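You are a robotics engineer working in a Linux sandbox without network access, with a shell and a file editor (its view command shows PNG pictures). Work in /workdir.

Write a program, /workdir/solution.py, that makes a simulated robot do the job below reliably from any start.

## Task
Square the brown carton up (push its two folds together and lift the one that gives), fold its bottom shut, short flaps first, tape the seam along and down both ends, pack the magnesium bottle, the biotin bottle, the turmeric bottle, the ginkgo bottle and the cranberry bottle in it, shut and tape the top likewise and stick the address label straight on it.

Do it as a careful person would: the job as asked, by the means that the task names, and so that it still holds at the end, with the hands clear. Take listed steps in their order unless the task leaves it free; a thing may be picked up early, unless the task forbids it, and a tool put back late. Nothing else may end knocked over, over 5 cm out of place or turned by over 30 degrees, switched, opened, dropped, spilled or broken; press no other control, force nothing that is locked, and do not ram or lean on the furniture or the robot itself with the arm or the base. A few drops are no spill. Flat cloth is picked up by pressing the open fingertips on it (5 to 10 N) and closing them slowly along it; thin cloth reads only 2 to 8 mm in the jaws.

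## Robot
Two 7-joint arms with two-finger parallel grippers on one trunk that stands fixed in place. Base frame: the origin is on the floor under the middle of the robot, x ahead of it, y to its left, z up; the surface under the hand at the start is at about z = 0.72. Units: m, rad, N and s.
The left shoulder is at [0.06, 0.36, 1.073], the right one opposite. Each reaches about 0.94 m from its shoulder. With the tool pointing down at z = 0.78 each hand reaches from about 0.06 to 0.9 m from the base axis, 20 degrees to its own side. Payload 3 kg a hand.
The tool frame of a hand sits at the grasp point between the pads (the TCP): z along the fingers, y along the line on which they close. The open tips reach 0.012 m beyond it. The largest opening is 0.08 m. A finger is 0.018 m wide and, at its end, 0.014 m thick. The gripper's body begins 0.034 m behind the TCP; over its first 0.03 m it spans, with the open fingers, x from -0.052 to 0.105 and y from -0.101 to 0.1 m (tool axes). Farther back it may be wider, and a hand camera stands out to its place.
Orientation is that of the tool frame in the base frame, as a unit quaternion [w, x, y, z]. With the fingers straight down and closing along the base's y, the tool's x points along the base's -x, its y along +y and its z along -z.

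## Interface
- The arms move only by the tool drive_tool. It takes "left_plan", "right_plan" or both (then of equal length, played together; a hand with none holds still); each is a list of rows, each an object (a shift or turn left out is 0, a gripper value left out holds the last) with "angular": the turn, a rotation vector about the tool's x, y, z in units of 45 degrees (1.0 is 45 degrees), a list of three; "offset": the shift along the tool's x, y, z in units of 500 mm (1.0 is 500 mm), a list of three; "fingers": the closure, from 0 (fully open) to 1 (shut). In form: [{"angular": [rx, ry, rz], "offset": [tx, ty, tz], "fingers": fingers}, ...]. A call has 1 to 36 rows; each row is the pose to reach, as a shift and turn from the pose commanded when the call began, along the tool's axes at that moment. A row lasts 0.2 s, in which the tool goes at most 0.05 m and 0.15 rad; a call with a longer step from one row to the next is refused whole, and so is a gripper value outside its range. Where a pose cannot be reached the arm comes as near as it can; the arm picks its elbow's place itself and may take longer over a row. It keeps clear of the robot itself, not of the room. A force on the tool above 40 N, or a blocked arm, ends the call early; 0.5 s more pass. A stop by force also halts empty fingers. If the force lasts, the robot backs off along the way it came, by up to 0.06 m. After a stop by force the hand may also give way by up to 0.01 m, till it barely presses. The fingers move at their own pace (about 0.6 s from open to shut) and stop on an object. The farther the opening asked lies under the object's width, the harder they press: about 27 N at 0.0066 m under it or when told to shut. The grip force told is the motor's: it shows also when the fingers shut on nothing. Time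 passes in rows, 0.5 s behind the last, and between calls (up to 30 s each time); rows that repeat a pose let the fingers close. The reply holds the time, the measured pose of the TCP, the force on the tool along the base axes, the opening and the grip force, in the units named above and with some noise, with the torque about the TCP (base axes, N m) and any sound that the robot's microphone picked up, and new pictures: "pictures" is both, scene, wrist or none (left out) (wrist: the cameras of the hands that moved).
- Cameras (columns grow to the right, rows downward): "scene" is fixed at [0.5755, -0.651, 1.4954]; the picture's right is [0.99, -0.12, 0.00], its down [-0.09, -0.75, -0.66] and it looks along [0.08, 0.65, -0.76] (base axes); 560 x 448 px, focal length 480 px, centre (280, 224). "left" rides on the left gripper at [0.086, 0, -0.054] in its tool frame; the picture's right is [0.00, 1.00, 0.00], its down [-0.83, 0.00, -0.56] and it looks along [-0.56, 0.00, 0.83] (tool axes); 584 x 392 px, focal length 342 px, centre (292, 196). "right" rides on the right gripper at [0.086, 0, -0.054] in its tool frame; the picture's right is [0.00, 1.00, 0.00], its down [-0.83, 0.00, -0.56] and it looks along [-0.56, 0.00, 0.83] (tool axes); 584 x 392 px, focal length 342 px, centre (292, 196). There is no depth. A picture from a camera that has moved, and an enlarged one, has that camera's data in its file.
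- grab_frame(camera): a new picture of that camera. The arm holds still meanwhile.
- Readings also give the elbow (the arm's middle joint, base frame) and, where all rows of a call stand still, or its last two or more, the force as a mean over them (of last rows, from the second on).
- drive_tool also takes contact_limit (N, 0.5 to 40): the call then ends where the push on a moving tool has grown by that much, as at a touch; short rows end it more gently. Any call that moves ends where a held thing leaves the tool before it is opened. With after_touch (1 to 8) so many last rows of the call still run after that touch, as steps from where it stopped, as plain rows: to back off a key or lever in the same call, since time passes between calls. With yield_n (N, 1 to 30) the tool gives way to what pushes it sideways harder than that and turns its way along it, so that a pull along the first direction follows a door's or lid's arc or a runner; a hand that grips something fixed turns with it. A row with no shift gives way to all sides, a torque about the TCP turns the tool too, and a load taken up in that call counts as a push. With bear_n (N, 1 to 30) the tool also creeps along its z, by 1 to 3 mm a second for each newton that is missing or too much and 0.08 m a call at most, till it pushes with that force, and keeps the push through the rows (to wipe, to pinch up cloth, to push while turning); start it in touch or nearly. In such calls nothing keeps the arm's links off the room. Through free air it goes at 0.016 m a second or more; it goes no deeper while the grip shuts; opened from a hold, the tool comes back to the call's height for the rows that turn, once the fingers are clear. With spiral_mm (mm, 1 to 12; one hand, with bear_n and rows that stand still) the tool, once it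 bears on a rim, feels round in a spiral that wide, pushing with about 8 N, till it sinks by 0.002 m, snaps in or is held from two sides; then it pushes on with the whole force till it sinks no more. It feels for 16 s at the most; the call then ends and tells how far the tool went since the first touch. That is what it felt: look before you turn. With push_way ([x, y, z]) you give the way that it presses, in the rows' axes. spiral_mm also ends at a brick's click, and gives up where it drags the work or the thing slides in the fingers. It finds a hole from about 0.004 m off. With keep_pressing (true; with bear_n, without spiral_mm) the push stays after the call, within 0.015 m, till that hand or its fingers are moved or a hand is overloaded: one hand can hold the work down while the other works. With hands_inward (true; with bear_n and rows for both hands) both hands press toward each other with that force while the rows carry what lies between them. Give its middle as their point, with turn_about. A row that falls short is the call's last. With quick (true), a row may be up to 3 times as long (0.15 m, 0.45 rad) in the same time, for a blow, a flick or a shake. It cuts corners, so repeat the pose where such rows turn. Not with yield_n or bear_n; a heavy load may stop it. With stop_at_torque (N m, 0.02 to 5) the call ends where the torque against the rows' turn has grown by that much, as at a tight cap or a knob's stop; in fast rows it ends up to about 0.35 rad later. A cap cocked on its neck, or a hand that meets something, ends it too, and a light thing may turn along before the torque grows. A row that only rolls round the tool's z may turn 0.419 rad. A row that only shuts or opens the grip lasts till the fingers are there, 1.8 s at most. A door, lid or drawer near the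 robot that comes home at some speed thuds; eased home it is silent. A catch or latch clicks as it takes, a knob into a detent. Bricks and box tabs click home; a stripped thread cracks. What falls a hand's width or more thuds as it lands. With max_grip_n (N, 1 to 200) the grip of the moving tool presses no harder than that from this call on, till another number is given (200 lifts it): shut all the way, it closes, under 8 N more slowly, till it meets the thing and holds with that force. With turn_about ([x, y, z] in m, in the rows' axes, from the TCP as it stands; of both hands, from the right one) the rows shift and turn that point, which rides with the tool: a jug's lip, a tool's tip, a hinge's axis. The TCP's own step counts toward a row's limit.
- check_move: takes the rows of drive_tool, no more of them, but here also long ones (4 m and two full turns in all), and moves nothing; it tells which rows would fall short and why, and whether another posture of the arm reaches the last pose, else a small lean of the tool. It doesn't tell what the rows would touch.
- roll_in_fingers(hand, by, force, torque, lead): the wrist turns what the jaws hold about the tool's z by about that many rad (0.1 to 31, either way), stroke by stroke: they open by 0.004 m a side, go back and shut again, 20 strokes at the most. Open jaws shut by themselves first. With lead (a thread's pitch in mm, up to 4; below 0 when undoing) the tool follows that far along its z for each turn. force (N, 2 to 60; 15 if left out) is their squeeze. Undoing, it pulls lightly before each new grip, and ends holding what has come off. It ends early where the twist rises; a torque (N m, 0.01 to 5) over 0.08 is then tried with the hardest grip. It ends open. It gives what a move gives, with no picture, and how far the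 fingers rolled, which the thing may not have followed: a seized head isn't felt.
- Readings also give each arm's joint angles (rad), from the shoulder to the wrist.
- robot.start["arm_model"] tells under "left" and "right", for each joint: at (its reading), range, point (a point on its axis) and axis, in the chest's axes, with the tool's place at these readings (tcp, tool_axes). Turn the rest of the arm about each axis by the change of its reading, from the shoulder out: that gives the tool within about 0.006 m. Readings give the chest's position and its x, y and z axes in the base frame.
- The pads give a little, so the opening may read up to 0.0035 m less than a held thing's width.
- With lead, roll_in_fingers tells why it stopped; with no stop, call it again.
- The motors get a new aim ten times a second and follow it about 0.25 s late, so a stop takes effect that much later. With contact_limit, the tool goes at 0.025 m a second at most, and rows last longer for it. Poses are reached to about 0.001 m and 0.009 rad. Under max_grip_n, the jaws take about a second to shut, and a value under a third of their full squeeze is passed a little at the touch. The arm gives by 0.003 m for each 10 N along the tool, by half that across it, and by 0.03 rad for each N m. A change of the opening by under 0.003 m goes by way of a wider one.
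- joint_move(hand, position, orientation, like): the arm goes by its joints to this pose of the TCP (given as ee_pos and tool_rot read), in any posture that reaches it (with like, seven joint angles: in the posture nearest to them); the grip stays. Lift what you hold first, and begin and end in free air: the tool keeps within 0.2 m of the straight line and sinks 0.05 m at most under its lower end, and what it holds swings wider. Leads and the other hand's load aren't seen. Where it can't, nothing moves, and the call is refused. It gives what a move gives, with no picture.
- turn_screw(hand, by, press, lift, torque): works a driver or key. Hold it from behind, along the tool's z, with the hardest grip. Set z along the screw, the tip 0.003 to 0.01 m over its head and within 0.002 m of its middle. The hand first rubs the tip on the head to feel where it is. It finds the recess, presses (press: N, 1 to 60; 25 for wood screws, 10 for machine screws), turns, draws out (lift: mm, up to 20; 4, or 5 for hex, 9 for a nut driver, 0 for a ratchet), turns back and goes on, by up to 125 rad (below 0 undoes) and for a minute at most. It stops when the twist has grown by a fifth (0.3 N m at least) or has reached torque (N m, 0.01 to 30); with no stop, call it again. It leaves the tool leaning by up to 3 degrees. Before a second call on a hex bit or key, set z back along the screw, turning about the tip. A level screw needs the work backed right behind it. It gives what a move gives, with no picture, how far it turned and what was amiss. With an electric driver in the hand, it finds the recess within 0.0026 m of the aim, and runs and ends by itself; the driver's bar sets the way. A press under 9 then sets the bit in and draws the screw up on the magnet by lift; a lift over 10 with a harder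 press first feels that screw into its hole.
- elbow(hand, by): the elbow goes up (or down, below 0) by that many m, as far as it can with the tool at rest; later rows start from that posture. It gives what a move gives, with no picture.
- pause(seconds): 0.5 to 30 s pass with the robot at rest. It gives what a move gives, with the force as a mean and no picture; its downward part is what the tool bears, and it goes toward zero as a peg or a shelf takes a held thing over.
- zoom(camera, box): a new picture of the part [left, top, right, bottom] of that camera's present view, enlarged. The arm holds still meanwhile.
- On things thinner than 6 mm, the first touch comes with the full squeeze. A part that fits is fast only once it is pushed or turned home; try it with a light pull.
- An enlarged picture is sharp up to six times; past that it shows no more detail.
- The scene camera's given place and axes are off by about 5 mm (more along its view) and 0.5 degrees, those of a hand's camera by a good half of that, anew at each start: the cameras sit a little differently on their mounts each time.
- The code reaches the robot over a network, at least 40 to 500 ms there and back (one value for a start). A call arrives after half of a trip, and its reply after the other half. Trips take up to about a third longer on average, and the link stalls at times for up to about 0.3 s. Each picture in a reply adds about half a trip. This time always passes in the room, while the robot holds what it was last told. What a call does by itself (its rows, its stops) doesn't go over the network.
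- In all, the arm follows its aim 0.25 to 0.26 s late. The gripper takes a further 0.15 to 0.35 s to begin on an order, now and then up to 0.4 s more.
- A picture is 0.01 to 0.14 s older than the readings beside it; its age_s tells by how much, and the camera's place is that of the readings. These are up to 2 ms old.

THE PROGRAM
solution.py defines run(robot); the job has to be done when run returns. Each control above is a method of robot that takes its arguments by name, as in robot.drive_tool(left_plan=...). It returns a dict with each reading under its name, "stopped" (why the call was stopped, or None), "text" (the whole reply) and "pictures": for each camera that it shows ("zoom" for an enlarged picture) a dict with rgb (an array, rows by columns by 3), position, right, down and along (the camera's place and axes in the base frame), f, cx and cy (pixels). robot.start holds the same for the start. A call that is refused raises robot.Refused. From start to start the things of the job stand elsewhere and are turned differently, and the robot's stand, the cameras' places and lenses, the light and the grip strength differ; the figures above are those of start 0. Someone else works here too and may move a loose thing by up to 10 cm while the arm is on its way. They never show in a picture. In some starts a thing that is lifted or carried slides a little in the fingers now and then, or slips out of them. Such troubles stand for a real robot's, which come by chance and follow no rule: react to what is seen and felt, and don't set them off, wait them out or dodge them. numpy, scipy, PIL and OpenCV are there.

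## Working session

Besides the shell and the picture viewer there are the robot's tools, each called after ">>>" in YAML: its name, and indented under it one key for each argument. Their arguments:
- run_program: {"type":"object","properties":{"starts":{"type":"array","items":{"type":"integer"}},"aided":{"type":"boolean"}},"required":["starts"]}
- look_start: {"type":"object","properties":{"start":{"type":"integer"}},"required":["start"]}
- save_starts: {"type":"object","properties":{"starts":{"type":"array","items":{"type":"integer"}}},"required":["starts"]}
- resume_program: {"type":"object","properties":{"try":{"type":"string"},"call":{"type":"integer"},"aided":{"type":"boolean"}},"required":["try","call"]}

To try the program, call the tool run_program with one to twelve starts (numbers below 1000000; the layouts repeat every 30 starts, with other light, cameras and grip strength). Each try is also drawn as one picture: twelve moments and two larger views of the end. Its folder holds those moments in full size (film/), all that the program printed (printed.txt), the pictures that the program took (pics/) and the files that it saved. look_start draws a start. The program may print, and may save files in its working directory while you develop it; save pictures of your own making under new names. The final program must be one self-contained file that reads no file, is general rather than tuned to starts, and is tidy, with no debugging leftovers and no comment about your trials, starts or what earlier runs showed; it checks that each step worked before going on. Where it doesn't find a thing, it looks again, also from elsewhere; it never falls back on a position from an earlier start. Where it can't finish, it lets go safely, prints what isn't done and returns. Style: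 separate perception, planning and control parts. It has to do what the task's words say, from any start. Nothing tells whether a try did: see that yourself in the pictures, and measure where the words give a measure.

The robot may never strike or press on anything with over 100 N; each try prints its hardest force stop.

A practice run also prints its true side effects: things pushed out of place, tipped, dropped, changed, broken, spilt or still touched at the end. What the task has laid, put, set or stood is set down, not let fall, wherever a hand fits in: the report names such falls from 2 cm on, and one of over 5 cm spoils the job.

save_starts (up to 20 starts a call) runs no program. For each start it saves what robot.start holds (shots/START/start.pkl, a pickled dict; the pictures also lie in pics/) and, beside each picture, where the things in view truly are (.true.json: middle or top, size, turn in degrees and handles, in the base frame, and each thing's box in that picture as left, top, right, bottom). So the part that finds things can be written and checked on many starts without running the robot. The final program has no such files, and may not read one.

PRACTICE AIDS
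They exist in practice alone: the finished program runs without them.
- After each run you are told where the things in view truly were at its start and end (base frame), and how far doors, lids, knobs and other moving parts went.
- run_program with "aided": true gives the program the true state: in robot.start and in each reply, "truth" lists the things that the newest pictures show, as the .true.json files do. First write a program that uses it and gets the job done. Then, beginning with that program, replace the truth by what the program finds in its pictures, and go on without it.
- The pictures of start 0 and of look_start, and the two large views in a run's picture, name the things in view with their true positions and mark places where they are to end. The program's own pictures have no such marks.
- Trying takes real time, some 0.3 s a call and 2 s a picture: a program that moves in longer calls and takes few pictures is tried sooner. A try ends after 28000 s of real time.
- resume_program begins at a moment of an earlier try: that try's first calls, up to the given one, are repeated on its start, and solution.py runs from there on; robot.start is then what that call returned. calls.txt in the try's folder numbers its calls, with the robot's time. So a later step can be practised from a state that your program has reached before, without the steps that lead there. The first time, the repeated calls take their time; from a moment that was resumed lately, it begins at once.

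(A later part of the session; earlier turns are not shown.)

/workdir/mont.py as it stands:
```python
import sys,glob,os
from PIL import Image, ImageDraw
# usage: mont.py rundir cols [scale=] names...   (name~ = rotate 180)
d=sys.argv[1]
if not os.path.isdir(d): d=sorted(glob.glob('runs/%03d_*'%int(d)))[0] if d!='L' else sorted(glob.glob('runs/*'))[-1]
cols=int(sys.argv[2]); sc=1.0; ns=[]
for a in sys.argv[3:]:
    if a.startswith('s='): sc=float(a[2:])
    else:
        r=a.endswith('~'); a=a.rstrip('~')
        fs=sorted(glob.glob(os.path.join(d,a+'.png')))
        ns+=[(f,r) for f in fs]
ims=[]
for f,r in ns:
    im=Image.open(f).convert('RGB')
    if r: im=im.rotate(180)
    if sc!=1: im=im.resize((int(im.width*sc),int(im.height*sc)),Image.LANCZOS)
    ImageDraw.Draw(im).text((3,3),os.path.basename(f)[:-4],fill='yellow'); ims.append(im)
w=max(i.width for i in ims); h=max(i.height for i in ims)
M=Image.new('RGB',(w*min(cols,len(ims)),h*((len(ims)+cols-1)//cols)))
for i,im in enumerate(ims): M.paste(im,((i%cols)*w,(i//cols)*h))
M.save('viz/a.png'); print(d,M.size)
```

View /workdir/viz/a.png

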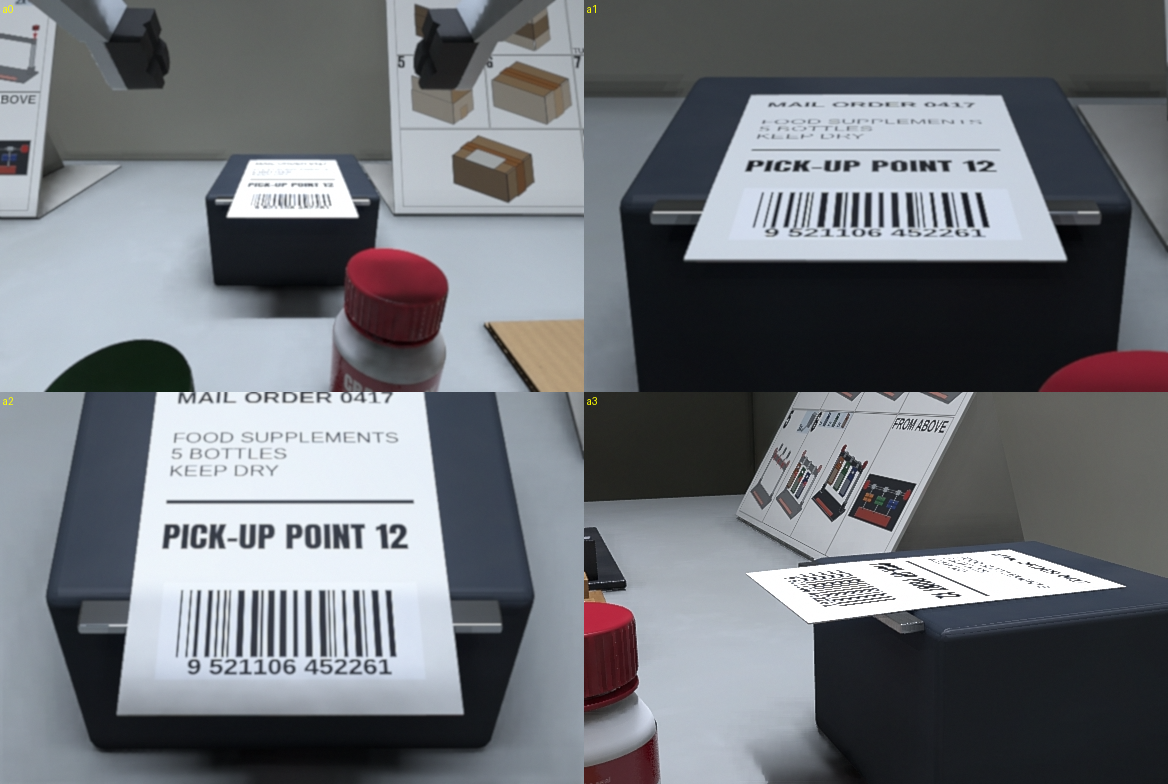

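```bash
cd /workdir; ls; ls dev; cat dev/lib0.py; cat dev/e1.py; cat show.sh
```

```text
dev
mont.py
pics
runs
shots
show.sh
solution.py
start0
tools_montage.py
viz
e1.py
e2.py
geo.py
kin.py
lib0.py
off.py
import numpy as np, time, os, pickle
from scipy.spatial.transform import Rotation as Rot
from PIL import Image
A=lambda *v: np.array(v,float)
def unit(v):
    v=np.asarray(v,float); return v/np.linalg.norm(v)
def frame(z,y):
    z=unit(z); y=np.asarray(y,float); y=unit(y-z*(y@z)); return np.column_stack([np.cross(y,z),y,z])
def framex(z,x):
    z=unit(z); x=np.asarray(x,float); x=unit(x-z*(x@z)); return np.column_stack([x,np.cross(z,x),z])
def rot(axis,deg): return Rot.from_rotvec(unit(axis)*np.radians(deg)).as_matrix()
def q2R(q): return Rot.from_quat([q[1],q[2],q[3],q[0]]).as_matrix()
def R2q(R):
    q=Rot.from_matrix(R).as_quat(); return [float(q[3]),float(q[0]),float(q[1]),float(q[2])]
DOWN=frame([0,0,-1],[0,1,0])
X,Y,Z=np.eye(3)
class Stop(Exception): pass
def run(robot):
    try: main(Bot(robot))
    except Stop: log('STOP')
    except robot.Refused as e:
        import traceback; log('REFUSED',e,traceback.extract_tb(e.__traceback__)[1].line)
class Bot:
    def __init__(s,robot):
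        s.r=robot; s.last=robot.start; s.cmd={}; s.n=0
        for h in ('left','right'): s.sync(h)
    def meas(s,h): return np.array(s.last[h+'_ee_pos']),q2R(s.last[h+'_tool_rot'])
    def sync(s,h): s.cmd[h]=s.meas(h)
    def force(s,h): return np.array(s.last[h+'_wrist_force'])
    def gap(s,h): return s.last[h+'_finger_gap']
    def rows(s,h,poses):
        p0,R0=s.cmd[h]; out=[]
        for p,R,g in poses:
            r={'offset':(R0.T@(p-p0)/0.5).tolist(),'angular':(Rot.from_matrix(R0.T@R).as_rotvec()/(np.pi/4)).tolist()}
            if g is not None: r['fingers']=float(np.clip(1-g/0.08,0,1))
            out.append(r)
        return out
    def play(s,plans,**kw):
        n=len(next(iter(plans.values())))
        for i in range(0,n,36):
            part={h:v[i:i+36] for h,v in plans.items()}
            k=dict(kw)
            if i+36<n: k.pop('pictures',None)
            s.last=s.r.drive_tool(**{h+'_plan':s.rows(h,v) for h,v in part.items()},**k)
            for h,v in part.items():
                if s.last['stopped']: s.sync(h)
                else:
                    s.cmd[h]=(v[-1][0],v[-1][1]); p,R=s.meas(h)
                    if (h+' hand out of reach') in s.last['text'] or 'bear_n' in kw or 'yield_n' in kw:
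                        s.sync(h)
                        if (h+' hand out of reach') in s.last['text']:
                            log('SHORT',h,((p-v[-1][0])*1000).round(1))
                            if np.linalg.norm(p-v[-1][0])>0.015: log([l for l in s.last['text'].split('\n') if 'reach' in l][0][:200]); raise Stop()
            extra=[l for l in s.last['text'].split('\n') if not l.startswith(('left_','right_','time_s','chest','stops so far','left joints','right joints','pictures'))]
            if extra: log('TEXT',[e[:130] for e in extra])
            if s.last['stopped']:
                break
        return s.last
    def go(s,left=None,right=None,step=0.04,turn=0.12,**kw):
        ways={h:w for h,w in (('left',left),('right',right)) if w is not None}
        ways={h:(w if isinstance(w,list) else [w]) for h,w in ways.items()}
        m=len(next(iter(ways.values())))
        cur={h:s.cmd[h] for h in ways}; plans={h:[] for h in ways}
        for k in range(m):
            tg={}; n=1
            for h in ways:
                w=tuple(ways[h][k])+(None,None)
                p=cur[h][0] if w[0] is None else np.array(w[0],float); R=cur[h][1] if w[1] is None else w[1]
                rv=Rot.from_matrix(cur[h][1].T@R).as_rotvec()
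                n=max(n,int(np.ceil(np.linalg.norm(p-cur[h][0])/step-1e-6)),int(np.ceil(np.linalg.norm(rv)/turn-1e-6)))
                tg[h]=(p,R,rv,w[2])
            for h,(p,R,rv,g) in tg.items():
                for i in range(1,n+1):
                    plans[h].append((cur[h][0]+(p-cur[h][0])*i/n,cur[h][1]@Rot.from_rotvec(rv*i/n).as_matrix(),g))
                cur[h]=(p,R)
        return s.play(plans,**kw)
    def grip(s,h,g,**kw):
        p,R=s.cmd[h]; return s.play({h:[(p,R,g)]},**kw)
    def jmove(s,h,p,R,like=None):
        kw={} if like is None else {'like':list(map(float,like))}
        s.last=s.r.joint_move(hand=h,position=list(map(float,p)),orientation=R2q(R),**kw); s.sync(h); return s.last
    def snap(s,cam,name,box=None):
        r=s.r.grab_frame(camera=cam) if box is None else s.r.zoom(camera=cam,box=list(box))
        pic=r['pictures']['zoom' if box is not None else cam]
        Image.fromarray(pic['rgb']).save(name+'.png'); pickle.dump((pic,r.get('truth')),open(name+'.pkl','wb'))
        return r
    def rep(s,tag='',hs=('left','right')):
        for h in hs:
            p,R=s.meas(h); c=s.cmd[h]
            log(tag,h,'t=%.1f'%s.last['time_s'],p.round(4),'err',((p-c[0])*1000).round(1),round(np.degrees(Rot.from_matrix(R.T@c[1]).magnitude()),1),'F',s.force(h),'gap',s.gap(h),'q',np.round(s.last[h+'_joint angles'],2))
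_log=open('log.txt','w') if os.path.basename(os.getcwd())!='workdir' else __import__('sys').stdout
def log(*a): print(*a,file=_log,flush=True)
def tr(r,tag=''):
    T={t['name']:t for t in r.get('truth') or []}
    out=[]
    for n,t in T.items():
        if 'now' in t: out.append('%s=%.0f'%(''.join(w[0] for w in n.split()[2:]),t['now']))
    c=T.get('brown carton')
    log(tag,' '.join(sorted(out)),c and (c['centre'],c['yaw'],c['tilt']))
    return T
def camframe(look,up):
    C=frame(look,np.cross(-np.asarray(up,float),look))
    Ct=frame([-0.5626,0,0.8268],[0,1,0])
    return C@Ct.T
def campose(at,target,up=(0,0,-1)):
    R=camframe(unit(np.asarray(target)-at),up); return at-R@A(0.086,0,-0.054),R
def ft(b,h,tag='',sec=1):
    b.last=b.r.pause(seconds=sec); log(tag,h,'F',b.force(h),'T',b.last[h+'_ft_torque'],'gap',b.gap(h),b.last[h+'_grasp_force'])

S={'left':1,'right':-1}
ROLLER=A(-0.1835,-0.034,0.003)
def gunpose(Pr,s,gam):
    g=np.radians(gam); u=-Z*np.cos(g)-s*np.sin(g); v=s*np.cos(g)-Z*np.sin(g)
    R=np.column_stack([-u,-v,np.cross(u,v)]); return Pr-R@ROLLER,R
def st(b,tag):
    T={t['name']:t for t in b.last.get('truth') or []}
    out=['%s=%.0f'%(''.join(w[0] for w in n.split()[2:]),t['now']) for n,t in T.items() if 'now' in t and abs(t['now'])>0.9]
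    c=T.get('brown carton inside'); k=T.get('brown carton')
    log(tag,' '.join(sorted(out)),c and (c['top'],c['yaw']),k and k['tilt'],'L',b.force('left'),'R',b.force('right'))
    return T
def RL(psi,tau):
    p,t=np.radians([psi,tau]); return framex(A(np.cos(p)*np.cos(t),-np.sin(p)*np.cos(t),-np.sin(t)),A(np.cos(p)*np.sin(t),-np.sin(p)*np.sin(t),np.cos(t)))
def interp(ws,n=10):
    out=[]
    for (p0,R0),(p1,R1) in zip(ws[:-1],ws[1:]):
        rv=Rot.from_matrix(R0.T@R1).as_rotvec()
        out+=[(p0+(p1-p0)*k,R0@Rot.from_rotvec(rv*k).as_matrix()) for k in np.linspace(0,1,n)]
    return out
def RH(h,tau): return framex(A(0,-S[h]*np.cos(np.radians(tau)),-np.sin(np.radians(tau))),Z)
def main(b):
    L=A(0.91,0.165,0.795)
    def cp(at,tg=L):
        return campose(at,tg,up=(0,0,-1))
    def cu(at,tg=L):
        return campose(at,tg,up=(0,0,1))
    b.go(right=(A(0.5,-0.4,1.06),))
    b.go(left=(A(0.6,0.165,1.0),rot(Y,-30)@DOWN))
    b.go(left=cp(A(0.70,0.165,0.88))); b.rep('',['left'])
    T=tr(b.snap('left','a0')); b.snap('left','a1',[192,130,392,264])
    for k in ('address label','label feeder'): log(T.get(k))
    b.go(left=cp(A(0.78,0.165,1.0))); b.snap('left','a2',[192,130,392,264])
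    b.go(left=(A(0.6,0.165,1.05),DOWN))
    b.jmove('right',*cp(A(0.80,-0.1,0.86))); b.snap('right','a3',[172,116,412,277]); b.rep('',['right'])
#!/bin/bash
cd /workdir; python3 mont.py L "$@"; cat $(ls -d runs/* | tail -1)/log.txt
```

```bash
cd /workdir; for r in 018 020 026 030 033; do echo "#### $r"; sed -n '/^def main/,$p' runs/${r}_*/solution.py; done
```

```text
#### 018
#### 020
#### 026
def main(b):
    c=A(0.677,-0.1215,0.907); a=Y
    def hand(h,e,rho,tau=14):
        z=-S[h]*a; r=np.radians(rho); t=np.radians(tau)
        x=Z*np.cos(r)-e*np.sin(r); w=e*np.cos(r)+Z*np.sin(r)
        return framex(z*np.cos(t)-x*np.sin(t),x),w
    def inner(h,e,rho,g,K):
        R,w=hand(h,e,rho); return (K-R@A(-0.009,0,0.012)+(g/2+0.014)*w,R,g)
    def outer(h,e,rho,g,M):
        R,w=hand(h,e,rho); return (M-R@A(-0.009,0,0.012)-(g/2)*w,R,g)
    def shortpt(h,e,al,r=0.033,d=0.056):
        t=np.radians(al)
        return c+e*(0.0768-d)+S[h]*a*(0.1068-r*np.sin(t)+0.0034*np.cos(t))+Z*(-0.004+r*np.cos(t)+0.0034*np.sin(t))
    def st(tag): tr(b.last,tag); log('    ',b.force('left'),b.force('right'),b.gap('left'))
    e=X
    b.go(left=(A(0.58,0.15,1.1),),right=(A(0.55,-0.38,1.1),))
    for h in S:
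        p,R,g=inner(h,e,30,0.08,shortpt(h,e,0))
        b.jmove(h,A(0.64,c[1]+S[h]*0.26,1.08),R,like=[0.08,0.46,0.17,1.82,1.38,1.12,0.94] if h=='left' else [-0.65,0.51,0.53,1.82,0.99,1.34,0.93])
    b.go(**{h:[inner(h,e,30,0.08,shortpt(h,e,0)+S[h]*a*k) for k in (0.05,0.015)] for h in S}); b.rep(); tr(b.snap('scene','s0'))
    for lo,hi in ((0,30),(30,60),(60,93)):
        b.go(**{h:[inner(h,e,30,0.08,shortpt(h,e,al)) for al in np.linspace(lo,hi,4)] for h in S},step=0.006); st('short%d'%hi)
    b.snap('scene','s1')
    for lo,hi in ((0.08,0.056),(0.056,0.04),(0.04,0.024)):
        b.go(**{h:[inner(h,e,30,g,shortpt(h,e,93)) for g in np.arange(lo-0.004,hi-0.001,-0.004)] for h in S}); st('close%.3f'%hi)
    b.snap('scene','s2')
    M={}
    for h in S:
        R,w=hand(h,e,30); M[h]=b.cmd[h][0]+R@A(-0.009,0,0.012)+0.012*w
    b.go(**{h:[outer(h,e,rho,g,M[h]) for rho,g in zip(np.linspace(30,0,11)[1:],np.linspace(0.024,0.06,11)[1:])] for h in S}); st('roll')
    def longpt(h,be,r=0.036):
        t=np.radians(be); return c+a*((M[h]-c)@a)+e*(0.0768-r*np.sin(t)+0.0034*np.cos(t))+Z*(r*np.cos(t)+0.0034*np.sin(t))
    log((M['left']-c).round(4))
    b.go(**{h:[outer(h,e,0,0.06,longpt(h,be,0.028)) for be in (65,75,85,92)] for h in S},step=0.005); st('long')
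    b.snap('scene','s3')
    b.go(**{h:[outer(h,e,0,0.06,longpt(h,be,0.028)) for be in (75,50,25)]+[outer(h,e,0,0.06,longpt(h,25,0.028)+S[h]*a*0.06)] for h in S},step=0.01); st('free')
    b.snap('scene','s4')
#### 030
def main(b):
    c=A(0.677,-0.1215,0.907); a=Y; e=X
    def hand(h,e,rho,tau=14):
        z=-S[h]*a; r=np.radians(rho); t=np.radians(tau)
        x=Z*np.cos(r)-e*np.sin(r); w=e*np.cos(r)+Z*np.sin(r)
        return framex(z*np.cos(t)-x*np.sin(t),x),w
    def inner(h,e,rho,g,K):
        R,w=hand(h,e,rho); return (K-R@A(-0.009,0,0.012)+(g/2+0.014)*w,R,g)
    def K(h,e,z,d=0.056,r=0.033): return c+e*(0.0768-d)+S[h]*a*(0.1068-r)+Z*z
    def st(tag): tr(b.last,tag); log('    ',b.force('left'),b.force('right'),b.gap('left'))
    zk=-0.009
    b.go(**{h:inner(h,e,30,0.08,K(h,e,zk)) for h in S},step=0.003); st('press')
    b.go(**{h:[inner(h,e,30,g,K(h,e,zk)) for g in np.arange(0.076,0.015,-0.004)] for h in S}); st('closed')
    b.go(**{h:[inner(h,e,30,g,K(h,e,zk)) for g in np.arange(0.02,0.061,0.004)] for h in S}); st('opened')
    b.go(**{h:[inner(h,e,30,0.06,K(h,e,0.008)),inner(h,e,30,0.06,K(h,e,0.008,r=-0.04))] for h in S},step=0.01); st('free')
    T=tr(b.snap('scene','s0')); c[:2]=T['brown carton inside']['top'][:2]; yaw=T['brown carton inside']['yaw']+90; n=rot(Z,yaw)@X
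    R0=rot(Z,yaw-90)@DOWN; p0=c-n*0.0785; p0[2]=0.966
    b.go(left=(A(0.62,0.12,1.08),),right=(A(0.62,-0.36,1.02),))
    b.jmove('left',A(0.55,0.1,1.08),R0,like=[0.46,0.77,0.43,1.27,-0.32,1.17,-0.66])
    b.go(left=[(p0+0.05*Z,R0,0.03),(p0,R0)]); b.grip('left',0.0)
    c2=A(0.655,-0.12,0.907); tot=90+yaw
    b.go(left=[(c+(c2-c)*k+rot(Z,-k*tot)@(p0-c)+0.003*Z*(k<1),rot(Z,-k*tot)@R0) for k in np.linspace(0,1,8)])
    b.grip('left',0.03); b.go(left=[(b.cmd['left'][0]+0.06*Z,),(A(0.58,0.2,1.1),)])
    T=tr(b.snap('scene','s1')); c[:2]=T['brown carton inside']['top'][:2]
    def pose(h,r,a,tau=30):
        s=S[h]; t=np.radians(tau); a=np.radians(a)
        R=framex(A(0,-s*np.cos(t),-np.sin(t)),Z)
        e=c+s*Y*(0.0768-r*np.sin(a)+0.0034*np.cos(a))+Z*(r*np.cos(a)+0.0034*np.sin(a))
        return (e-R@A(-0.009,0,0.012)+s*Y*0.018*max(0,np.sin(t-a)),R,0.07)
    b.jmove('left',A(0.62,0.18,1.1),pose('left',0.06,-15)[1],like=[0.08,0.46,0.17,1.82,1.38,1.12,0.94])
    b.go(**{h:[(pose(h,0.048,-15)[0]+A(0,S[h]*0.04,0.03),pose(h,0.06,-15)[1],0.07),pose(h,0.048,-15 if h=='left' else 10)] for h in S})
    al={'left':[-15,0,12,28,45,60,75,85,95],'right':[10,28,42,52,60,68,77,86,95]}
    for k in range(1,9):
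        b.go(**{h:pose(h,0.048,al[h][k]) for h in S},step=0.005); st('long%d'%k)
        if max(np.linalg.norm(b.force(h)) for h in S)>28 or b.last['stopped']: break
    b.snap('scene','s2')
    b.go(**{h:[pose(h,0.048,k) for k in (75,55,35,15)] for h in S},step=0.01); st('free')
    b.snap('scene','s3')
#### 033
def main(b):
    T=tr(b.snap('scene','s0')); c=A(0,0,0.907); c[:2]=T['brown carton inside']['top'][:2]; a=Y; e=X
    def hand(h,e,rho,tau=14):
        z=-S[h]*a; r=np.radians(rho); t=np.radians(tau)
        x=Z*np.cos(r)-e*np.sin(r); w=e*np.cos(r)+Z*np.sin(r)
        return framex(z*np.cos(t)-x*np.sin(t),x),w
    def inner(h,e,rho,g,K):
        R,w=hand(h,e,rho); return (K-R@A(-0.009,0,0.012)+(g/2+0.014)*w,R,g)
    def K(h,e,z,d=0.078,r=0.033): return c+e*(0.0768-d)+S[h]*a*(0.1068-r)+Z*z
    zk=-0.010; d=0.092
    b.go(**{h:[inner(h,e,30,0.08,K(h,e,0.012,d,r=-0.03)),inner(h,e,30,0.08,K(h,e,0.012,d))] for h in S},step=0.02); st(b,'in')
    b.go(**{h:inner(h,e,30,0.08,K(h,e,zk,d)) for h in S},step=0.003); st(b,'press')
    path=[(30,0.076),(30,0.072),(30,0.068),(30,0.064),(30,0.060),(29,0.056),(28,0.052),(26,0.048),(24,0.044),(21,0.04),(18,0.04),(15,0.04),(12,0.04),(9,0.04),(6,0.04),(3,0.04),(0,0.04)]
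    for part in (path[:6],path[6:12],path[12:]):
        b.go(**{h:[inner(h,e,r,g,K(h,e,zk,d)) for r,g in part] for h in S}); st(b,'closed')
    b.go(**{h:[inner(h,e,r,g,K(h,e,zk,d)) for r,g in path[:2:-1]] for h in S})
    b.go(**{h:[inner(h,e,30,0.064,K(h,e,0.008,d)),inner(h,e,30,0.064,K(h,e,0.008,d,r=-0.04))] for h in S},step=0.01); T=st(b,'free')
    c[:2]=T['brown carton inside']['top'][:2]; yaw=T['brown carton inside']['yaw']+90; n=rot(Z,yaw)@X
    R0=rot(Z,yaw-90)@DOWN; p0=c-n*0.0785; p0[2]=0.966
    b.go(left=(A(0.62,0.12,1.08),),right=(A(0.62,-0.36,1.02),))
    b.jmove('left',A(0.55,0.1,1.08),R0,like=[0.46,0.77,0.43,1.27,-0.32,1.17,-0.66])
    b.go(left=[(p0+0.05*Z,R0,0.03),(p0,R0)]); b.grip('left',0.0)
    c2=A(0.655,-0.12,0.907); tot=90+yaw
    b.go(left=[(c+(c2-c)*k+rot(Z,-k*tot)@(p0-c)+0.003*Z*(k<1),rot(Z,-k*tot)@R0) for k in np.linspace(0,1,8)])
    b.grip('left',0.03); b.go(left=[(b.cmd['left'][0]+0.06*Z,),(A(0.58,0.2,1.1),)])
    T=tr(b.snap('scene','s1')); c[:2]=T['brown carton inside']['top'][:2]
    def pose(h,r,a,tau=30):
        s=S[h]; t=np.radians(tau); a=np.radians(a)
        R=framex(A(0,-s*np.cos(t),-np.sin(t)),Z)
        e=c+s*Y*(0.0768-r*np.sin(a)+0.0034*np.cos(a))+Z*(r*np.cos(a)+0.0034*np.sin(a))
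        return (e-R@A(-0.009,0,0.012)+s*Y*0.018*max(0,np.sin(t-a)),R,0.07)
    b.jmove('left',A(0.62,0.18,1.1),pose('left',0.06,-15)[1],like=[0.08,0.46,0.17,1.82,1.38,1.12,0.94])
    b.go(**{h:[(pose(h,0.048,-15)[0]+A(0,S[h]*0.04,0.03),pose(h,0.06,-15)[1],0.07),pose(h,0.048,-15 if h=='left' else 20)] for h in S})
    al={'left':[-15,0,5,5,0,30,60,80,95],'right':[20,45,62,80,97,97,97,97,95]}
    for k in range(1,9):
        b.go(**{h:pose(h,0.048,al[h][k]) for h in S},step=0.005); st(b,'long%d'%k)
        if max(np.linalg.norm(b.force(h)) for h in S)>28 or b.last['stopped']: return
    b.go(**{h:[pose(h,0.048,k) for k in (75,55,35,15)] for h in S},step=0.01); T=st(b,'free')
    c[:2]=T['brown carton inside']['top'][:2]
    b.go(left=(A(0.6,0.15,1.08),),right=(A(0.62,-0.36,1.05),))
    R=rot(Y,-40)@DOWN
    tip=lambda z:(c+A(-0.02,0,z)-R@A(0.009,0,0.012),R,0.08)
    b.jmove('left',A(0.55,0.05,1.08),R,like=[0.5,0.5,0.2,1.7,-0.5,0.8,0.5])
    b.go(left=[tip(0.09),tip(0.06)]); b.rep('',['left'])
    for z in (0.04,0.025,0.012,0.003,-0.002,-0.005):
        b.go(left=tip(z),step=0.006); st(b,'z%.3f'%z)
    b.snap('scene','s2')
```

```bash
cd /workdir; for r in 018 020; do echo "#### $r"; tail -n 45 runs/${r}_*/solution.py | cut -c1-260; done
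```

```text
#### 018
    Ct=frame([-0.5626,0,0.8268],[0,1,0])
    return C@Ct.T
def campose(at,target,up=(0,0,-1)):
    R=camframe(unit(np.asarray(target)-at),up); return at-R@A(0.086,0,-0.054),R
def ft(b,h,tag='',sec=1):
    b.last=b.r.pause(seconds=sec); log(tag,h,'F',b.force(h),'T',b.last[h+'_ft_torque'],'gap',b.gap(h),b.last[h+'_grasp_force'])
def run(robot):
    b=Bot(robot)
    x=0.637
    def tcp(edge,R): return edge-R@A(0.009,0,0.012)
    def settle(tg):
        for k in range(2):
            e={h:(tg[h]-b.meas(h)[0])*0.7 for h in tg}
            b.go(**{h:(b.cmd[h][0]+e[h],) for h in tg})
    yl,yr=0.006,-0.356
    RR=lambda t: rot(X,t)@rot(Z,-90)@DOWN
    RL=lambda t: rot(X,-t)@rot(Z,90)@DOWN
    pl=tcp(A(x,yl+0.003,0.7237),RL(7)); pr=tcp(A(x,yr-0.005,0.729),RR(10))
    b.go(left=(pl+0.15*Z,RL(7),0.0),right=(pr+0.15*Z,RR(10),0.0)); b.go(left=(pl+0.02*Z,),right=(pr+0.02*Z,))
    b.go(left=(pl,),right=(pr,),step=0.005); settle({'left':pl,'right':pr})
    cl,cr=b.cmd['left'][0],b.cmd['right'][0]
    el,er=cl-pl,cr-pr
    b.snap('scene','s0')
    out=[]; d0=None
    for k in np.arange(5,26,1.5):
        b.go(left=(cl-Y*0.001*k,),right=(cr+Y*0.001*k+Z*0.02*np.clip((k-8)/3,0,1),))
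        d=b.meas('left')[0][1]-b.meas('right')[0][1]; F=(b.force('left')[1]-b.force('right')[1])/2
        log('%.1f/%.0f'%(d*1000,F)); tr(b.last)
        if d0 is None and F>5: d0=d
        if d0 and d<d0-0.003 or F>27 or b.last['stopped']: break
    pm,Rm=b.meas('left'); yA=(pm+Rm@A(0.009,0,0.012))[1]
    log('yA',yA)
    for th in (20,25,30,35,40,45,50):
        t=np.radians(th); tl=np.interp(th,[20,50],[7,28]); F=np.interp(th,[20,30,50],[8,5.5,3.5])
        hl=max(0.0037,0.018*np.sin(np.radians(tl))+0.0015)
        yA-=0.002
        eL=A(x,yA-(hl-0.0037)/np.tan(t)*0.5-0.0006*F,0.72+hl)
        eR=A(x,yA-0.21-0.15*np.cos(t)+0.0006*F,0.7235+0.15*np.sin(t)+0.004)
        b.go(left=(tcp(eL,RL(tl))+el,RL(tl)),right=(tcp(eR,RR(10))+er,),step=0.005,turn=0.03)
        log(th,b.force('left'),b.force('right')); tr(b.last)
    b.snap('scene','s1')
    b.go(left=(b.cmd['left'][0]+A(0,0.0,0.0),),right=[(tcp(A(x,yA-0.21-0.15*np.cos(t),0.7235+0.15*np.sin(t)),RR(10)),) for t in [np.radians(18)]],step=0.008)
    b.go(left=(b.cmd['left'][0]+A(0,0.005,0.2),RL(0)),right=(b.cmd['right'][0]+A(0,-0.015,0),))
    tr(b.snap('scene','s2'))
    ft(b,'left',sec=10); tr(b.last)
#### 020
def log(*a): print(*a,file=_log,flush=True)
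def tr(r,tag=''):
    T={t['name']:t for t in r.get('truth') or []}
    out=[]
    for n,t in T.items():
        if 'now' in t: out.append('%s=%.0f'%(''.join(w[0] for w in n.split()[2:]),t['now']))
    c=T.get('brown carton')
    log(tag,' '.join(sorted(out)),c and (c['centre'],c['yaw'],c['tilt']))
    return T
def camframe(look,up):
    C=frame(look,np.cross(-np.asarray(up,float),look))
    Ct=frame([-0.5626,0,0.8268],[0,1,0])
    return C@Ct.T
def campose(at,target,up=(0,0,-1)):
    R=camframe(unit(np.asarray(target)-at),up); return at-R@A(0.086,0,-0.054),R
def ft(b,h,tag='',sec=1):
    b.last=b.r.pause(seconds=sec); log(tag,h,'F',b.force(h),'T',b.last[h+'_ft_torque'],'gap',b.gap(h),b.last[h+'_grasp_force'])
def run(robot):
    b=Bot(robot)
    x=0.637; yA=-0.116+0.105; yB=yA-0.21
    def tcp(edge,R): return edge-R@A(0.009,0,0.012)
    RR=lambda t: rot(X,t)@rot(Z,-90)@DOWN
    RP=framex(X,Y)
    b.jmove('left',A(0.46,-0.10,0.80),RP,like=[1.13,1.08,0.05,1.74,-1.98,1.49,1.27])
    b.go(left=[(A(0.46,-0.15,0.722),RP,0.03),(A(0.525,-0.15,0.722),RP,0.03)])
    b.grip('left',0.0)
    def arc(th):
        t=np.radians(th); r=np.interp(th,[90,110],[0.15,0.135])
        e=A(x,yB-r*np.cos(t)-0.0034*np.sin(t),0.7235+r*np.sin(t)-0.0034*np.cos(t)-np.interp(th,[90,110],[0.015,0]))
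        return (tcp(e,RR(0)),RR(0))
    b.snap('scene','s0')
    b.go(right=[arc(a) for a in np.linspace(19,125,16)],step=0.02); tr(b.last); cur=125
    for top in (131,133,135,136.5):
        b.go(right=[arc(a) for a in np.linspace(cur,top,6)],step=0.02); tr(b.last,'top'); log(b.force('left'),b.force('right'))
        b.go(right=[arc(a) for a in np.linspace(top,70,8)],step=0.02); cur=70;  tr(b.last,' rest')
    b.go(right=[(A(0.62,-0.33,0.95),),(A(0.55,-0.4,1.1),)])
    tr(b.snap('scene','s1'))
    ways=[]
    for a in np.linspace(0,90,13)[1:]:
        Rr=rot(Y,a); tip=A(np.interp(a,[0,15,90],[0.768,0.768,0.60]),-0.15,0.722-0.002*a/90)
        ways.append((tip+Rr@A(-0.243,0,0),Rr@RP))
    for k in range(0,12,4):
        b.go(left=ways[k:k+4]); b.rep('up',['left']); tr(b.snap('scene','s2%d'%k))
    b.grip('left',0.03); tr(b.last)
    b.go(left=(b.cmd['left'][0]+0.1*Z,)); tr(b.snap('scene','s3'))
```

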